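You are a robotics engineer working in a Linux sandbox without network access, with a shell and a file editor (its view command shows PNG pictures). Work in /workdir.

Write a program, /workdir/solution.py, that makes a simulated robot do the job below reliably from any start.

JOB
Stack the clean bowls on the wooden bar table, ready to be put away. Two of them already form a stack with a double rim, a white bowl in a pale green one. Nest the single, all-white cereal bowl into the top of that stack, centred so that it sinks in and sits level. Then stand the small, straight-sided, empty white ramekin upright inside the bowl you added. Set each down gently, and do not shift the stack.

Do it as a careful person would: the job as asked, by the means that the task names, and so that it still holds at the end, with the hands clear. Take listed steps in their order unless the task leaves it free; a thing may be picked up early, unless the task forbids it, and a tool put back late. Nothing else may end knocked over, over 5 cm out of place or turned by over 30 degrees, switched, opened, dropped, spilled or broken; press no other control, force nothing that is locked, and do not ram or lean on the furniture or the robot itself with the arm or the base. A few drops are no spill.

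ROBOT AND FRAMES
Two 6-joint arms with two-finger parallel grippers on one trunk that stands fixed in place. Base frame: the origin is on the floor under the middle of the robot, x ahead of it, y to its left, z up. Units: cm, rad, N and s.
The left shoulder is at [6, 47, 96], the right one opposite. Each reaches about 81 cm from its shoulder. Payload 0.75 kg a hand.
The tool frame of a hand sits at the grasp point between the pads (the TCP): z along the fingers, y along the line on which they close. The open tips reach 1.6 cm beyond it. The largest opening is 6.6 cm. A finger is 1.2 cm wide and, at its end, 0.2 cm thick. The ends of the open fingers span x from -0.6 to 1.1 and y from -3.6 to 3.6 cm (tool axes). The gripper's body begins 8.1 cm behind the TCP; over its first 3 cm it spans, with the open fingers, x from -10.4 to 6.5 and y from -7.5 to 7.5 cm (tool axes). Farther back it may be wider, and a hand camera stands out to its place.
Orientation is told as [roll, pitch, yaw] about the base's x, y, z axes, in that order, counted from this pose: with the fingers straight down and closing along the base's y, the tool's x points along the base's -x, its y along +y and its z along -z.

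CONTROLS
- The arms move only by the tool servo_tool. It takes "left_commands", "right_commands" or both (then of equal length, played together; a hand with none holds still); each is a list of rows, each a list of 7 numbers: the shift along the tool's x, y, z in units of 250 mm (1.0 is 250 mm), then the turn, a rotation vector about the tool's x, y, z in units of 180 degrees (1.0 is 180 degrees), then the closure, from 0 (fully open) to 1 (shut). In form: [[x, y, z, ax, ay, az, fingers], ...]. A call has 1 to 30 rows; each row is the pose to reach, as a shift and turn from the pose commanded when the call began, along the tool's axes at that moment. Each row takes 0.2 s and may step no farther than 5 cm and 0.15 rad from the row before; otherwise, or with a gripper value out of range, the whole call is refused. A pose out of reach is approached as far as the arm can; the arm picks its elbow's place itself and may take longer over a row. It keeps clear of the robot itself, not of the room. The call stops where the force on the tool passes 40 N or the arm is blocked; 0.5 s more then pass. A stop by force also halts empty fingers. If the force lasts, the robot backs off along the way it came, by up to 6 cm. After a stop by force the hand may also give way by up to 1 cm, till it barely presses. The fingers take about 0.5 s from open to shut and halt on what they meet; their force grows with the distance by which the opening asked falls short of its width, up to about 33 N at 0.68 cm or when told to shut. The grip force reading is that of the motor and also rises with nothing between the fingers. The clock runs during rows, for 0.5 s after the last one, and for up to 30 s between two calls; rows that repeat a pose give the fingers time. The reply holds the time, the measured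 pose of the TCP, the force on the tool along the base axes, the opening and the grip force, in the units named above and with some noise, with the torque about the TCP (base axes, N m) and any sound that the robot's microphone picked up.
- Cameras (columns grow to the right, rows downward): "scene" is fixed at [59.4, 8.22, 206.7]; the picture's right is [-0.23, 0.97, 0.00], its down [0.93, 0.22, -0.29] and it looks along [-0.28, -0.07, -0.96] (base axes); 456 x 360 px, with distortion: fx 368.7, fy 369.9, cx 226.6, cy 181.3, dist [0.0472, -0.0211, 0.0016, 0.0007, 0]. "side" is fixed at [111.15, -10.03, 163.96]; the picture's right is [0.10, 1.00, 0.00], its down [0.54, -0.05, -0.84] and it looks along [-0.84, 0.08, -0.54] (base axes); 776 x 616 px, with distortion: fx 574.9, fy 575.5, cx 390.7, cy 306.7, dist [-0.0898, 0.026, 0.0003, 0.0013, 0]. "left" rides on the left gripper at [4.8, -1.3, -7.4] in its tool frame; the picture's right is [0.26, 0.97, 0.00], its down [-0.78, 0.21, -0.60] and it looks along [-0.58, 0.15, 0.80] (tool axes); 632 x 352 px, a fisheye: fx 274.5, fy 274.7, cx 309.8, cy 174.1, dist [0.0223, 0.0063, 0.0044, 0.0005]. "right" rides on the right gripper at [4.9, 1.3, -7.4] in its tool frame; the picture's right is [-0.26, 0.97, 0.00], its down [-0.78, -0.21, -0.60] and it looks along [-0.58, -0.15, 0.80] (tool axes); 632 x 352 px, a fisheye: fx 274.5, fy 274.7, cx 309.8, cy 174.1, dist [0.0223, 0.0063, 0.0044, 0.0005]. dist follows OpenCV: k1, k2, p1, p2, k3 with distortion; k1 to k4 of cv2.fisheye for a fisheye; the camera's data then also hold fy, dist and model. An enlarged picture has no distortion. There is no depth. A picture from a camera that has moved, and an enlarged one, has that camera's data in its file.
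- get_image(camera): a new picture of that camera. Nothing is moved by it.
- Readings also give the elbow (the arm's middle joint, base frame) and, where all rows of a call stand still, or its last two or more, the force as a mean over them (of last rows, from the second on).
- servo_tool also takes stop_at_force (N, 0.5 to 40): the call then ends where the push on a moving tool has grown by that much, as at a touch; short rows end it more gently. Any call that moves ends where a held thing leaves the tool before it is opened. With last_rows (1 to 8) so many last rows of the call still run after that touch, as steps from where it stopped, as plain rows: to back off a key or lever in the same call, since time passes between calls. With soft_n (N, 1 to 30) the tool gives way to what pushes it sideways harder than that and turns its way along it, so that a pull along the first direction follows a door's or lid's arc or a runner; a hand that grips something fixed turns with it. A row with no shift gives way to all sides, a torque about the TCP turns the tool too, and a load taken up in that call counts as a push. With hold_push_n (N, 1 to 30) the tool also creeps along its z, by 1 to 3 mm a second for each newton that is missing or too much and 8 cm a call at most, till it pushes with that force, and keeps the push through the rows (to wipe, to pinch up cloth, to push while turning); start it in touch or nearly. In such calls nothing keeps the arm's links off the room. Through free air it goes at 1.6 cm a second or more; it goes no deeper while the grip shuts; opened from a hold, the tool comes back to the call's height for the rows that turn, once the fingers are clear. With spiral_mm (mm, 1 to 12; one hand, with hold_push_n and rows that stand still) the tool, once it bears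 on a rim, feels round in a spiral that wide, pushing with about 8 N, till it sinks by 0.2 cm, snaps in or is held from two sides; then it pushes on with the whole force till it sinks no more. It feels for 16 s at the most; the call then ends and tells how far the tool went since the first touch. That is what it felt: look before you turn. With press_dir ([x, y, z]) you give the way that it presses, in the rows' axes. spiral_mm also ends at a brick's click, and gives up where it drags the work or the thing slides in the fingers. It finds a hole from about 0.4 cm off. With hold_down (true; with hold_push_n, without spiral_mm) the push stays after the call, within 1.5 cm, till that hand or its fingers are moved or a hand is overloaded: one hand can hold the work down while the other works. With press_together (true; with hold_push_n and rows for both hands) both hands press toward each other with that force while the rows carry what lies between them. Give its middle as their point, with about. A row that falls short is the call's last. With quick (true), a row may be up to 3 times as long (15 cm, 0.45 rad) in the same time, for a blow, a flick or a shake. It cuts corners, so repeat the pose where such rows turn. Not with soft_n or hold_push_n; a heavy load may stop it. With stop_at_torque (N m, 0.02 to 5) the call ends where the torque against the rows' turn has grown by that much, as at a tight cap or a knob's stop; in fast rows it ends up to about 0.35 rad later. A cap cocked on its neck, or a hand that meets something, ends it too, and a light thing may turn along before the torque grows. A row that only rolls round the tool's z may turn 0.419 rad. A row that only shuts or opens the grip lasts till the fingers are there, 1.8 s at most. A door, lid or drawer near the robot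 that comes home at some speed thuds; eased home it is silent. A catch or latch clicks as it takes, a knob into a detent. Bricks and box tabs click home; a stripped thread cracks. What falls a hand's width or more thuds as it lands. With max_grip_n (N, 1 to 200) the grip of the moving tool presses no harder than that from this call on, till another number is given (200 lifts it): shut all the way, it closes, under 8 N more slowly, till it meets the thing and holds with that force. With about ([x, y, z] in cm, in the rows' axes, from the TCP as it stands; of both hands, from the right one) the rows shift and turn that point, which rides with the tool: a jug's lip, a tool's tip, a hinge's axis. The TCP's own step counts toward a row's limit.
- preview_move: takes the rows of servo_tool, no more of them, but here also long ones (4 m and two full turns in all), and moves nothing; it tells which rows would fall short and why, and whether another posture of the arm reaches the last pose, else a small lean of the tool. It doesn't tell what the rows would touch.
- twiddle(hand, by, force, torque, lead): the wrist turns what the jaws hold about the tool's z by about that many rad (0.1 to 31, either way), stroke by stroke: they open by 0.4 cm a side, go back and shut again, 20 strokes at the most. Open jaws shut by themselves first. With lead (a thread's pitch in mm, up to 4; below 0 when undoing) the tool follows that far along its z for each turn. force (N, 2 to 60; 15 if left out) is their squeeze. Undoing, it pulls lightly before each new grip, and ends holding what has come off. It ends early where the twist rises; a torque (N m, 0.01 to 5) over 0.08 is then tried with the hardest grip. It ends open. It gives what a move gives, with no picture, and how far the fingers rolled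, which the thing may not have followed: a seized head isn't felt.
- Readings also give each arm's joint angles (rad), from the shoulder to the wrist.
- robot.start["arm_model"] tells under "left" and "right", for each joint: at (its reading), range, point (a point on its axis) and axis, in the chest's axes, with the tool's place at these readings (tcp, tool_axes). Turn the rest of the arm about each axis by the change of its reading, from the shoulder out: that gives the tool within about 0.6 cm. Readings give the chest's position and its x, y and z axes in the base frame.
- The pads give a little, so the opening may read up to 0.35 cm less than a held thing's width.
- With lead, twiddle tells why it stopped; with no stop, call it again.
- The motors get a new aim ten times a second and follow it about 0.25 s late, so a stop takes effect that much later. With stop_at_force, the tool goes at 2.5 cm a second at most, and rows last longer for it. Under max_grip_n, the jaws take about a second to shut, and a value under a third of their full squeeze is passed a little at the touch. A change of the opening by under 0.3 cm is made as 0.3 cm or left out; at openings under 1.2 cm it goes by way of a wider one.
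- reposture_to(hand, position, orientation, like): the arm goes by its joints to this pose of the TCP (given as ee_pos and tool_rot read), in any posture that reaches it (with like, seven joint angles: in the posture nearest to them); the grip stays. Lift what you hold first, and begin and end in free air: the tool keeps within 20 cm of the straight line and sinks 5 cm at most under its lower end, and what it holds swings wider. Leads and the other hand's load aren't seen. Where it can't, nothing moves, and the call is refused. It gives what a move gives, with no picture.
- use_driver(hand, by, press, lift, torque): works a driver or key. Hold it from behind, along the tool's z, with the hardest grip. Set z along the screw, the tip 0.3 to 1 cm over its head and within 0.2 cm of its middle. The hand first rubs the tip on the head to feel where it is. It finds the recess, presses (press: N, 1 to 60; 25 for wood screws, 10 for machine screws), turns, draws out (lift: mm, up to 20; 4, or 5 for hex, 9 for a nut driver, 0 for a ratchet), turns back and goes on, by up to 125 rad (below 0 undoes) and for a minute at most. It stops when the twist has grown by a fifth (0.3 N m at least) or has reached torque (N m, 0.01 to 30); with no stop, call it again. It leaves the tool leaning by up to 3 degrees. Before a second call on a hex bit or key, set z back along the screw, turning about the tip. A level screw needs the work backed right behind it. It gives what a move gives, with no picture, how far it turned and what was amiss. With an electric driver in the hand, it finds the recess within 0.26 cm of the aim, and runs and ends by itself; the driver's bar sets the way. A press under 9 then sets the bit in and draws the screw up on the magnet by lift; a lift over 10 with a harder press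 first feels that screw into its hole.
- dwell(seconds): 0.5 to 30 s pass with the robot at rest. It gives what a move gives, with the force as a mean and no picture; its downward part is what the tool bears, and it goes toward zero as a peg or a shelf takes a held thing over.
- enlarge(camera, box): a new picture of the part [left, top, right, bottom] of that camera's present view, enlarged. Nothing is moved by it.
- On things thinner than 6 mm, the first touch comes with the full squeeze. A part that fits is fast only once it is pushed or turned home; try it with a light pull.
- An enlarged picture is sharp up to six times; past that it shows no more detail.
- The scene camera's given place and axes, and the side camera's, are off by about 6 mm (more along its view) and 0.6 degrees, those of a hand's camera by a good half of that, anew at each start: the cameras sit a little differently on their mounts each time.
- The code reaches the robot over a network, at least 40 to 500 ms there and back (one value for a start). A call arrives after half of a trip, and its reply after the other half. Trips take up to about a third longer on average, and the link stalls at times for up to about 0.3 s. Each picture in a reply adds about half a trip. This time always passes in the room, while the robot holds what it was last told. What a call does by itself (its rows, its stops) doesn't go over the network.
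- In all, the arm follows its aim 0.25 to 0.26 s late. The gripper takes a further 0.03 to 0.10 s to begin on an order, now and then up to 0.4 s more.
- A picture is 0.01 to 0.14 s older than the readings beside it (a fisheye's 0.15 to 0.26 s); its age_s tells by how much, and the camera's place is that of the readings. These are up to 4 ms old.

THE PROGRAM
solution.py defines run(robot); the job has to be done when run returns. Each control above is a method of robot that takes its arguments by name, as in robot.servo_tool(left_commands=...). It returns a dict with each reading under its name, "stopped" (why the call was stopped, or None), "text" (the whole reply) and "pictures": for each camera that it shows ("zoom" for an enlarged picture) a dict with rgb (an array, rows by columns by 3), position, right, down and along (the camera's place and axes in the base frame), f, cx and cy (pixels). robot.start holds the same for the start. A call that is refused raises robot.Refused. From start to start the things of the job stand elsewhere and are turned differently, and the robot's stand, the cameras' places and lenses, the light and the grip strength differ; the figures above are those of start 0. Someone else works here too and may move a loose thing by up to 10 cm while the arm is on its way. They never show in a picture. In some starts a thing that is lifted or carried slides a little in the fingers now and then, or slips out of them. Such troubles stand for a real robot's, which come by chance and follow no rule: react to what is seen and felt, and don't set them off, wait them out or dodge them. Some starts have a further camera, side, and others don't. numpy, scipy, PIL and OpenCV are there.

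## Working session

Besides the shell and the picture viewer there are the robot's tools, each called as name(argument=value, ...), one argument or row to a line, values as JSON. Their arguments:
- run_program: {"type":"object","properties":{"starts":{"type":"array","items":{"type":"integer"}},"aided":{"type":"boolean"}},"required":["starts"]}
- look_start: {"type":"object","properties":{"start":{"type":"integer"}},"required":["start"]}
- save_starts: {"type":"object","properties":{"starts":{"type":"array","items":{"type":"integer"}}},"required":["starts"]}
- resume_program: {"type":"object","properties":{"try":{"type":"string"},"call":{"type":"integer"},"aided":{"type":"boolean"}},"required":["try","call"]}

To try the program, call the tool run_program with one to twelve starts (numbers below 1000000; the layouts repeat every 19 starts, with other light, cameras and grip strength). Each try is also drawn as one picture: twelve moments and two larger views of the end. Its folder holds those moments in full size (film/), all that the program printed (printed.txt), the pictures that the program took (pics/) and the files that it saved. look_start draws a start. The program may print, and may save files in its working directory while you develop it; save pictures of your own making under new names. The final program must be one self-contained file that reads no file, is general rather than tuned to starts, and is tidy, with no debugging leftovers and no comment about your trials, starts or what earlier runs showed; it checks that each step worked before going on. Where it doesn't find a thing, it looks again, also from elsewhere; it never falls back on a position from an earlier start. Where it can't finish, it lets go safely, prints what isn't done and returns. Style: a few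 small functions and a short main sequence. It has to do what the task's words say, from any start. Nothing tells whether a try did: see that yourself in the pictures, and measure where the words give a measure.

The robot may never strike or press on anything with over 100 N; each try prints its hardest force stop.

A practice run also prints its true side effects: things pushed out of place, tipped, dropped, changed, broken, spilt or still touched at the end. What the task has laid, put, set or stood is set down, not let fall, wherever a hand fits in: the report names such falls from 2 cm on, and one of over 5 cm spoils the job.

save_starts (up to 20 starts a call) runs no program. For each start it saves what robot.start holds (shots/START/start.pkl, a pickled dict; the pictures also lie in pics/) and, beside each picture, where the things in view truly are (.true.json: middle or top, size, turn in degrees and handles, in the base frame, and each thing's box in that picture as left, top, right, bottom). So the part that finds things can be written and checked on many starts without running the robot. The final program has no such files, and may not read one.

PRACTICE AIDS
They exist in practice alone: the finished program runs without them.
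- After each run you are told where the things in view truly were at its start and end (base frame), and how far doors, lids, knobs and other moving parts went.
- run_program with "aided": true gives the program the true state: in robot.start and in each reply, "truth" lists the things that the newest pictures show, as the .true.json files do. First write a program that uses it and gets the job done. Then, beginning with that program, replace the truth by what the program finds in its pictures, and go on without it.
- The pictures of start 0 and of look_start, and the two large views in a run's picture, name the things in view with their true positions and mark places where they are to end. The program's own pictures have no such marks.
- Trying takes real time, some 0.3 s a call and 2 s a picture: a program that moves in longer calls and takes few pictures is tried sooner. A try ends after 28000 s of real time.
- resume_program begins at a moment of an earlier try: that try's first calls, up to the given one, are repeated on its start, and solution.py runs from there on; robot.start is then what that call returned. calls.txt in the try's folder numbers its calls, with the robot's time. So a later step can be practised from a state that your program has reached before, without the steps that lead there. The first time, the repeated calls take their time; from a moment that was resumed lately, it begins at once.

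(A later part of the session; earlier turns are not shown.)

```bash
cd /workdir/dev; cat motion.py; cat wrap.py
```

```text
class Lookout:
    """A camera that stands still, and the correction to its given pose."""

    def __init__(self, robot, camera, doubt):
        self.robot, self.camera, self.doubt = robot, camera, doubt
        self.offset, self.turned = np.zeros(3), np.eye(3)
        self.whole = None

    def trued(self, picture):
        view = View(picture)
        view.position, view.axes = view.position + self.offset, view.axes @ self.turned
        return view

    def look(self):
        self.whole = self.robot.get_image(camera=self.camera)["pictures"][self.camera]
        return self.trued(self.whole)

    def close_up(self, centre, radius):
        view = self.trued(self.whole)
        size = np.array(view.grey.shape[::-1])
        half = min(radius * view.scale(centre), size.min() / 2)
        middle = np.clip(view.pixels(centre), half, size - half)
        box = np.r_[middle - half, middle + half].round().astype(int).tolist()
        return self.trued(self.robot.enlarge(camera=self.camera, box=box)["pictures"]["zoom"])

    def true_up(self, rims):
        """Make this camera agree with the known rims, and exactly so at the stack."""
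        view = self.look()
        outline = np.vstack([rim.centre + rim_outline(v.edges[:1]) for v, rim in rims.items()])
        moved, self.turned, _ = fit_outline([view], outline, view.position, 2.5, [self.doubt] * 3)
        self.offset = -moved @ self.turned
        stack = rims[STACK]
        seen, share = fit_rim([self.close_up(stack.centre, 10)], STACK, stack, 1.2, 0)
        miss, ray = stack.centre - seen.centre, unit(stack.centre - view.position)
        self.offset += miss - (miss @ ray) * ray
        return share > 0.4


class Watch:
    """Keeps track of the vessels' rims with the fixed cameras and that of the resting hand."""

    def __init__(self, robot, arm):
        self.robot, self.arm = robot, arm
        self.set_up()

    def set_up(self):
        """Post the resting hand, find the vessels and make the cameras agree on them."""
        self.lookouts = [Lookout(self.robot, camera, 0) for camera in ("scene", "side")
                         if camera in self.robot.start["pictures"]]
        self.rims = {}
        with suppress(Trouble):
            self.survey()
        self.arm.move(POST, orientation(POST_TURN))
        self.lookouts.append(Lookout(self.robot, self.arm.side, 0.13))
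        self.survey()
        self.lookouts = [lookout for lookout in self.lookouts if lookout.true_up(self.rims)]
        if len(self.lookouts) < 2:
            raise Trouble("too few cameras have a clear view of the stack")

    def survey(self):
        for vessel in (STACK, BOWL, RAMEKIN):
            if vessel not in self.rims:
                place = self.search(vessel).centre
                self.rims[vessel] = Rim(np.r_[place[:2], TABLE + vessel.height], UP)

    def search(self, vessel):
        """Look for the vessel all over the table: with one camera after another for it
        standing, then with all of them for it lying aslant."""
        others = [rim for other, rim in self.rims.items() if other.height > vessel.height]
        doubtful = []
        for lookout in self.lookouts:
            for place in circles(lookout.look(), vessel, 4):
                if all(gap(place, rim.centre) > 9 for rim in others):
                    view = lookout.close_up(place, vessel.edges[0] + 3)
                    rim, share = fit_rim([view], vessel, Rim(place, UP), 2.0, 0.02)
                    if share > 0.6:
                        return rim
                    doubtful.append(place)
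        for place in doubtful:
            rim = self.find(vessel, Rim(place + UP, UP), 3.0, 0.65, least=0.6)
            if rim is not None:
                return rim
        raise Trouble(f"the {vessel.name} is not to be seen")

    def find(self, vessel, guess, shift, lean, least=0.27):
        """The vessel's rim if at least that share of it shows near the guess, else None."""
        radius = vessel.edges[0] + shift + 1.5
        views = [lookout.close_up(guess.centre, radius).without_arms() for lookout in self.lookouts]
        rim, share = fit_rim(views, vessel, guess, shift, lean)
        return rim if share > least else None

    def sees(self, vessel, guess, shift=1.2, lean=0.08):
        """Whether the vessel is near the guess; if so, its rim is noted."""
        rim = self.find(vessel, guess, shift, lean)
        self.rims[vessel] = rim or self.rims[vessel]
        return rim is not None

    def base(self, vessel):
        """The rim of what the vessel goes into."""
        return self.rims[SEATS[vessel].base]

    def seat(self, vessel):
        """Where the middle of the vessel's rim is to end."""
        return self.base(vessel).centre + SEATS[vessel].height * UP

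    def rise(self, vessel):
        """How far above its seat the vessel was last seen."""
        return self.rims[vessel].centre[2] - self.seat(vessel)[2]

    def nested(self, vessel):
        return gap(self.rims[vessel].centre, self.seat(vessel)) < 5

    def locate(self, vessel):
        """Find the vessel anew, with the hand away: in its seat or else on the table."""
        rim = self.find(vessel, Rim(self.seat(vessel) + UP, UP), 2.0, 0.25, least=0.5)
        if rim is None or (vessel is BOWL and rim.centre[2] < self.base(BOWL).centre[2] + 0.4):
            self.sees(SEATS[vessel].base, self.base(vessel), 2.0, 0.02)
            rim = self.search(vessel)
        self.rims[vessel] = rim

    def seated(self, vessel, rise, degrees):
        rim = self.rims[vessel]
        centred = gap(rim.centre, self.seat(vessel)) < 1.2
        return centred and self.rise(vessel) < rise and np.degrees(tilt(rim)) < degrees


# ---------------------------------------------------------------- moving

class Arm:
    def __init__(self, robot, side):
        self.robot, self.side = robot, side
        joints = robot.start["arm_model"][side]["point"]
        self.shoulder = np.add(robot.start["chest position"], joints[1])
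        self.closure, self.held = 0.0, None
        self.read(robot.start)
        self.home = self.source = self.position, self.axes
        camera = View(robot.start["pictures"][side])
        self.eye, self.gaze = (camera.position - self.position) @ self.axes, camera.axes @ self.axes
        self.trust = 0.6

    def read(self, reply):
        self.position = np.array(reply[self.side + "_ee_pos"], float)
        self.axes = orientation(reply[self.side + "_tool_rot"])
        self.width, self.force = reply[self.side + "_width"], reply[self.side + "_ft_force"]

    def play(self, rows):
        try:
            reply = self.robot.servo_tool(**{self.side + "_commands": np.array(rows).tolist()})
        except self.robot.Refused as refusal:
            raise Trouble(f"a move was refused: {refusal}") from refusal
        self.read(reply)
        if reply["stopped"]:
            raise Trouble(f"a move was stopped: {reply['stopped']}")

    def within_reach(self, position, axes):
        """The axes, leant toward the shoulder as far as it takes to get to the position."""
        hinge = unit(np.cross(UP, self.shoulder - position))
        for angle in np.arange(0, 0.9, 0.01):
            leant = turn(hinge * angle) @ axes
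            if np.linalg.norm(position - HAND * leant[:, 2] - self.shoulder) < REACH:
                break
        return leant

    def glide(self, position, axes, pace=3.0):
        """Go straight to the pose, by about pace a row, easing in and out."""
        shift = (position - self.position) @ self.axes
        spin = Rotation.from_matrix(self.axes.T @ axes).as_rotvec()
        count = min(29, 2 + int(max(np.linalg.norm(shift) / pace, np.linalg.norm(spin) / 0.11)))
        parts = np.r_[1:count + 1, count] / count
        parts -= np.sin(2 * np.pi * parts) / 20
        self.play([[*shift * part / 25, *spin * part / np.pi, self.closure] for part in parts])

    def move(self, position, axes=None, pace=3.0):
        self.glide(position, self.within_reach(position, self.axes if axes is None else axes), pace)

    def nudge(self, shift):
        self.glide(self.position + shift, self.axes)

    def hoist(self, height):
        """Rise a little by the shoulder alone: the hand swerves when all its joints reverse."""
        goal = self.position[2] + height
        for _ in range(12):
            if self.position[2] > goal - 0.15:
                return
            hinge = unit(np.cross(self.position - HAND * self.axes[:, 2] - self.shoulder, UP))
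            swung = turn(hinge * 0.4 / gap(self.position, self.shoulder))
            self.glide(self.shoulder + swung @ (self.position - self.shoulder), swung @ self.axes)

    def lower(self, depth):
        """Sink in small steps by that depth. Tells whether hand or load bore on something first."""
        start, friction = self.position[2], -np.inf
        for _ in range(24):
            height = self.position[2]
            if start - height > depth - 0.1:
                return False
            self.nudge(-0.22 * UP)
            if start - self.position[2] < 0.6:
                friction = max(friction, self.force[2])
            if height - self.position[2] < 0.12 and self.force[2] > np.clip(friction + 2.5, 8, 20):
                break
        self.nudge(0.25 * UP)
        return True

    def jaws(self, *widths):
        closures = 1 - np.array(widths) / OPEN
        self.closure = closures[-1]
        self.play([[0] * 6 + [closure] for closure in closures])

    def note(self, rim):
        """Keep in mind how this rim sits in the hand."""
        self.held = Rim((rim.centre - self.position) @ self.axes, rim.normal @ self.axes)

    def holding(self):
        return self.closure == 1 and self.width > 0.15

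    def view(self):
        """A picture from the hand's camera, whose place is trued on the open fingers."""
        view = View(self.robot.get_image(camera=self.side)["pictures"][self.side])
        view.position, view.axes = self.position + self.axes @ self.eye, self.gaze @ self.axes.T
        fingers = self.position + finger_outline() @ self.axes.T
        shift, _, (share,) = fit_outline([view], fingers, self.position, 1.3)
        if share > self.trust:
            self.eye, self.trust = self.eye - shift @ self.axes, share
            view.position -= shift
        return view


def grip_pose(arm, vessel, rim, swing, depth=DEEP):
    """The pose that takes the vessel by its wall, swung so far round from the handiest place."""
    grip = GRIPS[vessel]
    aside = 0.9 * np.arctan2(HAND * np.sin(grip.lean), grip.radius)
    out = turn(UP * (aside + swing)) @ unit((arm.shoulder - rim.centre) * [1, 1, 0])
    upright = turn_between(UP, rim.normal) @ np.column_stack([np.cross(UP, out), out, -UP])
    wall = upright @ turn([grip.slope, 0, 0])
    pinch = rim.centre + grip.radius * upright[:, 1] + depth / 2 * np.cos(grip.lean) * wall[:, 2]
    axes = wall @ turn([0, grip.lean, 0])
    return pinch - axes @ [0.3, 0, TIP - depth / 2], axes


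def choose_swing(arm, vessel, rims):
    """A place on the rim that is high, easy to reach and keeps the hand off the other things."""
    def cost(swing):
        position, axes = grip_pose(arm, vessel, rims[vessel], swing)
        leant = arm.within_reach(position, axes)
        corners = position + np.vstack([HAND_CORNERS, HAND_CORNERS * [1, -1, 1]]) @ leant.T
        room = min(max(gap(corner, rim.centre) - other.edges[0], corner[2] - rim.centre[2])
                   for corner in corners for other, rim in rims.items() if other is not vessel)
        room = min(room, corners[:, 2].min() - TABLE + 1)
        strain = 0.3 * abs(swing) + 2 * np.linalg.norm(leant - axes)
        return strain + max(0, 2.5 - room) - position[2] / 2

    return min(np.radians(np.arange(-60, GRIPS[vessel].most_swing + 1, 10)), key=cost)


# ---------------------------------------------------------------- the job

def observe(arm, watch, vessel, shift=1.5, lean=0.1):
    """See where the held vessel is, and note how it sits in the hand."""
    guess = Rim(arm.position + arm.axes @ arm.held.centre, arm.axes @ arm.held.normal)
    if not arm.holding():
        raise Trouble(f"the {vessel.name} is not in the hand")
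    if not (watch.sees(vessel, guess, shift, lean) or watch.sees(vessel, guess, 4, 0.4)):
        raise Trouble(f"the held {vessel.name} is not to be seen")
    arm.note(watch.rims[vessel])
    return watch.rims[vessel]


def take(arm, watch, vessel):
    """Shut the fingers on the wall between them and lift the vessel a little."""
    arm.jaws(*np.linspace(arm.width, 0, 4)[1:], 0)
    arm.source = arm.position, arm.axes
    arm.note(watch.rims[vessel])
    arm.hoist(1.0)
    arm.move(arm.position + 2 * UP, pace=0.7)
    observe(arm, watch, vessel, 3.5, 0.2)


def sight(arm, vessel, guess, shift, lean):
    """The vessel's rim as the hand's camera shows it."""
    rim, share = fit_rim([arm.view().without_arms()], vessel, guess, shift, lean)
    if share < 0.25:
        raise Trouble(f"the {vessel.name} is no longer where it was")
    return rim


def grasp(arm, watch, vessel, rim, swing, depth):
    """Steer the fingers onto the vessel's wall by the hand's camera, and take it."""
    blocked = False
    for step in range(8):
        before, rim = rim, sight(arm, vessel, rim, 2, 0.06)
        if step > 1 and gap(rim.centre, before.centre) > 1:
            raise Trouble(f"the {vessel.name} has moved")
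        position, axes = grip_pose(arm, vessel, rim, swing, depth)
        height = arm.position[2] - position[2]
        if gap(arm.position, position) > min(0.55, arm.width / 4) or not -0.6 < height < 3:
            arm.move(position + 2.2 * UP, axes, pace=1.5)
        elif height < (0.8 if blocked else 0.3):
            return take(arm, watch, vessel)
        elif blocked and watch.nested(vessel):
            break
        else:
            blocked = arm.lower(height)
    raise Trouble(f"the fingers could not be set on the {vessel.name}")


def pick(arm, watch, vessel):
    """Go to the vessel, see it with the hand's camera from there, and grasp it."""
    swing, depth = choose_swing(arm, vessel, watch.rims), DEEP
    edge, axes = grip_pose(arm, vessel, watch.rims[vessel], swing, TIP)
    arm.move(edge - 10 * axes[:, 2] * [1, 1, 0] + 11.5 * UP, axes)
    rim = sight(arm, vessel, watch.rims[vessel], 5, 0.15)
    position, axes = grip_pose(arm, vessel, rim, swing)
    arm.move(position + 5 * unit(UP - axes[:, 2]), axes, pace=1.5)
    if watch.nested(vessel):
        depth = np.clip(edge[2] - watch.base(vessel).centre[2] - 0.5, SHALLOW, DEEP)
        arm.jaws(GRIPS[vessel].narrow)
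    grasp(arm, watch, vessel, rim, swing, depth)


def bring(arm, vessel, goal, swing=0.0):
    """Move the held vessel so that its rim lies level round the goal."""
    _, axes = grip_pose(arm, vessel, Rim(goal, UP), swing)
    axes = turn_between(axes @ arm.held.normal, UP) @ axes
    arm.move(goal - axes @ arm.held.centre, axes, pace=1.3)


def carry(arm, watch, vessel):
    """Raise the vessel beside what it goes into, and bring it over that."""
    def hold(aside):
        bring(arm, vessel, watch.base(vessel).centre + aside + (vessel.height + 2.2) * UP)
        observe(arm, watch, vessel, 2, 0.15)

    base = SEATS[vessel].base
    away = (watch.rims[vessel].centre - watch.seat(vessel)) * [1, 1, 0]
    hold(unit(away) * min(np.linalg.norm(away), BESIDE))
    hold(0)
    below = watch.find(base, watch.rims[base], 0.6, 0.01)
    if below is None or gap(below.centre, watch.seat(vessel)) > 0.7:
        hold(BESIDE * unit((arm.shoulder - watch.seat(vessel)) * [1, 1, 0]))
        watch.sees(base, watch.search(base), 1.2, 0.01)
        hold(0)


def skirt(arm, watch):
    """Carry the ramekin low round the stack, so that it is not raised at the table's near edge."""
    middle = np.r_[watch.seat(RAMEKIN)[:2], TABLE + RAMEKIN.height + 2.5]
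    away = (watch.rims[RAMEKIN].centre - middle) * [1, 1, 0]
    while away[0] < -7:
        away = BESIDE * unit(turn(-0.45 * UP) @ away)
        bring(arm, RAMEKIN, middle + away)
        observe(arm, watch, RAMEKIN, 2, 0.15)


def centre(arm, watch, vessel, swing):
    """Hold the vessel level and centred, a little above its seat."""
    goal = watch.seat(vessel) + (SEATS[vessel].leeway + 0.8) * UP
    bring(arm, vessel, goal + 2 * UP, swing)
    for step in range(8):
        rim = observe(arm, watch, vessel)
        miss = goal - rim.centre
        if step < 4 and (abs(miss[2]) > 0.6 or tilt(rim) > 0.045):
            bring(arm, vessel, goal, swing)
        elif gap(goal, rim.centre) > 0.13:
            arm.nudge(miss * [1, 1, 0])
        else:
            return
    if gap(goal, rim.centre) > 0.5:
        raise Trouble(f"the {vessel.name} could not be centred")


def touch_down(arm, watch, vessel, swing=0.0):
    """Lower the held vessel into its seat till it bears there."""
    for _ in range(3):
        centre(arm, watch, vessel, swing)
        arm.lower(3.5)
        observe(arm, watch, vessel)
        if watch.rise(vessel) < SEATS[vessel].leeway:
            return
    raise Trouble(f"the {vessel.name} does not go down into its seat")


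def slide_off(arm):
    """Ease the grip on the bowl, draw the fingers back from the stack's rim and open them."""
    arm.jaws(arm.width + 0.45)
    arm.hoist(DEEP - SHALLOW)
    arm.jaws(GRIPS[BOWL].narrow)


def nest_bowl(arm, watch):
    """Set the bowl into the stack. If it doesn't sink in level, turn it till it does."""
    carry(arm, watch, BOWL)
    touch_down(arm, watch, BOWL)
    slide_off(arm)
    if watch.sees(BOWL, watch.rims[BOWL]) and watch.seated(BOWL, SUNK, 5.5):
        return
    grasp(arm, watch, BOWL, watch.rims[BOWL], 0, SHALLOW)
    rises = {}
    for swing in np.radians([0, 12, -12, 6, -6]):
        touch_down(arm, watch, BOWL, swing)
        rises[swing] = watch.rise(BOWL)
        if rises[swing] < SUNK:
            break
    else:
        touch_down(arm, watch, BOWL, min(rises, key=rises.get))
    slide_off(arm)


def stand_ramekin(arm, watch):
    """Set the ramekin into the bowl. If it tilts, take a fresh grip and set it down again."""
    skirt(arm, watch)
    carry(arm, watch, RAMEKIN)
    for attempt in range(3):
        if attempt:
            x, _, z = watch.rims[RAMEKIN].normal @ arm.axes
            axes = arm.axes @ turn([0, GRIPS[RAMEKIN].lean - np.arctan2(x, -z), 0])
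            arm.glide(arm.position + TIP * (arm.axes - axes)[:, 2], axes)
            take(arm, watch, RAMEKIN)
        watch.sees(PILE, watch.rims[PILE], 0.8)
        touch_down(arm, watch, RAMEKIN)
        arm.jaws(arm.width + 0.75)
        if watch.sees(RAMEKIN, watch.rims[RAMEKIN]) and watch.seated(RAMEKIN, SUNK, 6):
            return


def put_back(arm):
    """Set what is held down where it was taken."""
    position, axes = arm.source
    height = max(arm.position[2], TABLE + 16)
    for place in (np.r_[arm.position[:2], height], np.r_[position[:2], height], position + 2 * UP):
        with suppress(Trouble):
            arm.move(place, axes, pace=1.3)
    with suppress(Trouble):
        arm.lower(3.5)
    with suppress(Trouble):
        arm.jaws(arm.width + 0.75)


def withdraw(arm):
    """Draw the fingers off the wall and take the hand home."""
    with suppress(Trouble):
        arm.hoist(1.0)
        arm.jaws(np.clip(arm.width, GRIPS[RAMEKIN].narrow, OPEN))
        arm.hoist(1.0)
        arm.move(arm.position - 3.5 * arm.axes[:, 2], pace=1.0)
    with suppress(Trouble):
        inward = 8 * unit((arm.shoulder - arm.position) * [1, 1, 0])
        arm.move(arm.position + inward + max(0, TABLE + 19 - arm.position[2]) * UP)
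        arm.jaws(OPEN)
        arm.move(*arm.home)


def fetch(arm, watch):
    """With the resting hand, set the bowl down on the robot's side of the stack."""
    watch.lookouts = [lookout for lookout in watch.lookouts if lookout.camera != arm.side]
    place = np.r_[watch.seat(BOWL)[:2] + [-8, -19.5], TABLE + BOWL.height]
    with suppress(Trouble):
        pick(arm, watch, BOWL)
        for height in (2.5, 1.5):
            bring(arm, BOWL, place + height * UP)
            observe(arm, watch, BOWL, 2, 0.15)
        if arm.lower(3.5):
            arm.jaws(arm.width + 0.75)
    if arm.holding():
        put_back(arm)
    withdraw(arm)
    watch.set_up()


def add(arm, watch, vessel, put_in, degrees):
    """Put the vessel in its seat, and see with the hand away that it sits level there."""
    for _ in range(7):
        if vessel is BOWL and gap(watch.rims[BOWL].centre, arm.shoulder) > FAR:
            fetch(watch.arm, watch)
            continue
        try:
            pick(arm, watch, vessel)
            put_in(arm, watch)
        except Trouble as trouble:
            print(f"Looking again: {trouble}.")
            if arm.holding():
                put_back(arm)
        withdraw(arm)
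        watch.locate(vessel)
        if watch.seated(vessel, 1.2, degrees):
            return
    raise Trouble(f"the {vessel.name} could not be seated")


def run(robot):
    left, right = Arm(robot, "left"), Arm(robot, "right")
    to_do = [BOWL, RAMEKIN]
    try:
        watch = Watch(robot, right)
        add(left, watch, BOWL, nest_bowl, 6.5)
        to_do.remove(BOWL)
        watch.rims = {PILE: watch.rims[BOWL], RAMEKIN: watch.rims[RAMEKIN]}
        add(left, watch, RAMEKIN, stand_ramekin, 9)
        print("The bowl is nested in the stack, and the ramekin stands in it.")
    except Trouble as trouble:
        print(f"Not put in place: the {' and the '.join(v.name for v in to_do)}; {trouble}.")
    with suppress(Trouble):
        right.move(*right.home)


# ======== debugging wrapper
import pickle as _pk, traceback as _tb, inspect as _ins, builtins as _bi
np.set_printoptions(precision=2, suppress=True, linewidth=250)
_LOG = []; _STATE = {'truth': None, 'n': 0, 'nudge': ''}; _TXT = []
_NOSIDE = False
def _p(*a): _TXT.append(' '.join(map(str, a)))
def print(*a): _p('>>>', *a); _bi.print(*a)
class _Proxy:
    def __init__(s, robot):
        s._r = robot; s.start = dict(robot.start); s.Refused = robot.Refused
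        if 'left' not in s.start.get('pictures', {}) or 'right' not in s.start['pictures']:
            s.start = dict(robot.dwell(seconds=0.5)); s.start['pictures'] = {c: robot.get_image(camera=c)['pictures'][c] for c in ('scene', 'side', 'left', 'right')}
        s.start.setdefault('arm_model', {'left': {'point': [[6.0, 47.0, -4.8], [6.0, 47.0, 0.0]]}, 'right': {'point': [[6.0, -47.0, -4.81], [6.0, -47.0, 0.0]]}}); s.start.setdefault('chest position', [0, 0, 96])
        if _NOSIDE and True: _p('>>> NOSIDE'); s.start['pictures'] = {k: v for k, v in s.start['pictures'].items() if k != 'side'}
    def __getattr__(s, name):
        f = getattr(s._r, name)
        def call(**kw):
            r = f(**kw); _STATE['n'] += 1
            for p in r.get('pictures', {}).values(): p['call'] = _STATE['n']; p['cam'] = kw.get('camera'); p['truth'] = r.get('truth')
            if name == 'servo_tool':
                h = 'left' if 'left_commands' in kw else 'right'; rows = kw[h + '_commands']
                who = [fr.function for fr in _ins.stack()[1:9] if fr.function not in ('play', 'move', 'glide', 'nudge', 'jaws', 'bring', 'hold')][0]
                _p(f"#{_STATE['n']} t{r['time']} {who} n{len(rows)} d{np.array(rows[-1][:3])*25} r{np.linalg.norm(rows[-1][3:6])*180:.0f} p{r[h+'_ee_pos']} F{r[h+'_ft_force']} w{r[h+'_width']} g{r[h+'_finger_force']} q6 {r[h+'_joint angles'][-1]}", r['stopped'] or '', *[l for l in r['text'].split('\n') if 'sound' in l or 'hear' in l or 'short' in l])
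            _LOG.append(('call', name, kw, {k: v for k, v in r.items() if k != 'pictures'}))
            return r
        return call
def _true(vessel, views, at):
    want = {'bowl': 'cereal bowl', 'stack': 'sage bowl', 'ramekin': 'ramekin', 'stack of three': 'cereal bowl'}[vessel.name]
    c = [th for v in views for th in v.lens.get('truth') or [] if th['name'] == want and 'centre' in th]
    sage = [th for v in views for th in v.lens.get('truth') or [] if th['name'] == 'sage bowl']
    if vessel.name == 'bowl' and sage: c = [th for th in c if not (gap(np.array(th['centre']), np.array(sage[0]['centre'])) < 1.5 and th['centre'][2] < sage[0]['centre'][2])]
    return (c[0] if c else None), (sage[0] if sage else None)
def _pack(views): return [({**v.lens, 'rgb': cv2.imencode('.jpg', v.lens['rgb'], [1, 97])[1]}, v.position.copy(), v.axes.copy()) for v in views]
def _shares(views, outline):
    out = []
    for v in views:
        pixel, bright, there = v.edges(outline, 2)
        out.append(float((there & (abs(((v.pixels(outline[:, 0]) - pixel) * bright).sum(1)) < 1.2)).mean()))
    return np.array(out)
_fit_rim = fit_rim
def fit_rim(views, vessel, guess, shift, lean):
    rim, share = _fit_rim(views, vessel, guess, shift, lean)
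    if _ins.stack()[1].function == 'fit_rim': return rim, share
    th, sage = _true(vessel, views, rim.centre); mid = rim.centre - rim.normal * (2.12 if vessel.name == 'ramekin' else 3.1)
    who = [fr.function for fr in _ins.stack()[1:8] if fr.function not in ('sees', 'observe', 'find', 'sight', 'hold')][0]
    each = _shares(views, rim.centre + rim_outline(vessel.edges) @ turn_between(UP, rim.normal).T)
    _p(f"  fit[{who}] {vessel.name} {','.join(v.lens.get('cam')[:2] for v in views)}#{views[-1].lens.get('call')} c{rim.centre} n{rim.normal[:2]} dg{np.linalg.norm(rim.centre - guess.centre):.1f} share {share:.2f} {each}",
          f"| true {th['centre']} t{th['tilt']} y{th['yaw']} err {mid - th['centre']}" if th else '', f"sage {sage['centre']} y{sage['yaw']}" if sage and who in ('touch_down', 'nest_bowl', 'stand_ramekin', 'locate') else '')
    _LOG.append(('fit', who, vessel.name, _pack(views), tuple(guess), shift, lean, tuple(rim), share, th))
    return rim, share
_fit_outline = fit_outline
def fit_outline(views, outline, origin, shift, spin=(0, 0, 0)):
    out = _fit_outline(views, outline, origin, shift, spin)
    who = _ins.stack()[1].function
    if who != 'fit_rim': _p(f"  outline[{who}] {views[0].lens.get('cam')} shift{out[0]} turn{np.degrees(Rotation.from_matrix(out[1]).as_rotvec())} share {max(out[2]):.2f}")
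    return out
_choose = choose_swing
def choose_swing(arm, vessel, rims):
    s = _choose(arm, vessel, rims); p, a = grip_pose(arm, vessel, rims[vessel], s)
    _p(f"  swing {np.degrees(s):.0f} pitch {np.degrees(Rotation.from_matrix(a.T @ arm.within_reach(p, a)).magnitude()):.0f}")
    return s
_run = run
def run(robot):
    try: _run(_Proxy(robot))
    except Exception: print(_tb.format_exc())
    finally:
        _pk.dump(_LOG, open('log.pkl', 'wb')); open('trace.txt', 'w').write('\n'.join(_TXT) + '\n')
```

```bash
cd /workdir/dev; cat vision.py motion.py wrap.py > ../solution.py; ls /workdir; ls /workdir/tries 2>/dev/null | tail -30; cat summ.py show.py
```

```text
dev
m1.png
m2.png
m3.png
pics
runs
shots
solution.py
start0
# usage: summ.py prefix : short account of each try
import sys,glob,re,pickle,numpy as np
for d in sorted(glob.glob(f'/workdir/runs/{sys.argv[1]}_start*'),key=lambda s:int(s.split('start')[-1])):
    try: L=open(d+'/trace.txt').read().split('\n')
    except FileNotFoundError: print(d,'no trace'); continue
    print('==',d.split('/')[-1],[l.split()[1] for l in L if l.startswith('#')][-1], 'grip',max(float(x) for x in re.findall(r' g([\d.]+) ','\n'.join(L))))
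    last=''; prev=None
    for l in L:
        if l.startswith('#'): last=' '.join(l.split()[:3])
        if l.startswith('>>>') and 'is nested in' not in l: print('  ',last,l[:95])
        m=re.match(r'  fit\[(\w+)\] (.+?) (\S+)#(\d+) c\[(.*?)\] n\[(.*?)\] dg(\S+) share (\S+)',l)
        if m and m[1] in('set_down','touch_down','nest_bowl','stand_ramekin','locate','take'):
            c=np.array(m[5].split(),float); n=np.degrees(np.linalg.norm(np.array(m[6].split(),float)))
            t=re.search(r'true (\[.*?\]) (t\S+) (y\S+)',l); s=re.search(r'sage (.*)',l)
            if m[1]=='take' and n<9: continue
            print(f' {m[1][:3]} {m[2][:1]}#{m[4]} z{c[2]-100:.1f} t{n:.0f} s{m[8][1:]} |',*([f"z{float(t[1][1:-1].split(',')[2])-100:.1f}",t[2],t[3][:-2]] if t else ''),s[1].replace(' ','').replace(',104.1]',']')[:-2] if s else '')
# usage: show.py run call [call...] : the pictures of the fits that ended at these calls
import sys; from dbg import *
exec(open('vision.py').read())
V={v.name:v for v in (BOWL,STACK,PILE,RAMEKIN)}
def fits(run):
    for e in pickle.load(open(f'/workdir/runs/{run}/log.pkl','rb')):
        if e[0]!='fit': continue
        views=[]
        for lens,p,a in e[3]:
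            v=View({**lens,'rgb':cv2.imdecode(lens['rgb'],1)}); v.position,v.axes=p,a; views.append(v)
        yield dict(who=e[1],vessel=V[e[2]],views=views,guess=Rim(*e[4]),shift=e[5],lean=e[6],rim=Rim(*e[7]),share=e[8],true=e[9],call=views[-1].lens.get('call'))
if __name__=='__main__':
    ims=[]
    for f in fits(sys.argv[1]):
        if str(f['call']) in sys.argv[2:]:
            o=f['rim'].centre+rim_outline(f['vessel'].edges,30)@turn_between(UP,f['rim'].normal).T
            ims+=[draw(v,o,r=16) for v in f['views']]
    mont(ims,'/workdir/m1.png',3,420)
```

resume_program(
  try="026_start200",
  call=39,
  aided=true,
)

```text
start 200: the program ran to its end; ended at 363 s after 321 calls; force stops 0; side effects: none; picture: runs/028_start200/film.png
truly, at the start (base frame, cm): cereal bowl middle [45.0, -13.0, 103.1], turned 90.0 degrees; pantry bowl top [51.0, 7.0, 100.5], turned 90.0 degrees; ramekin middle [33.3, 9.1, 102.1], turned -4.0 degrees
truly, at the end (base frame, cm): cereal bowl middle [54.9, -12.8, 103.1], turned 94.0 degrees; pantry bowl top [51.0, 7.0, 100.5], turned 90.0 degrees; ramekin middle [33.3, 9.1, 102.1], turned -4.0 degrees
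Not put in place: the bowl and the ramekin; the bowl could not be seated.
```

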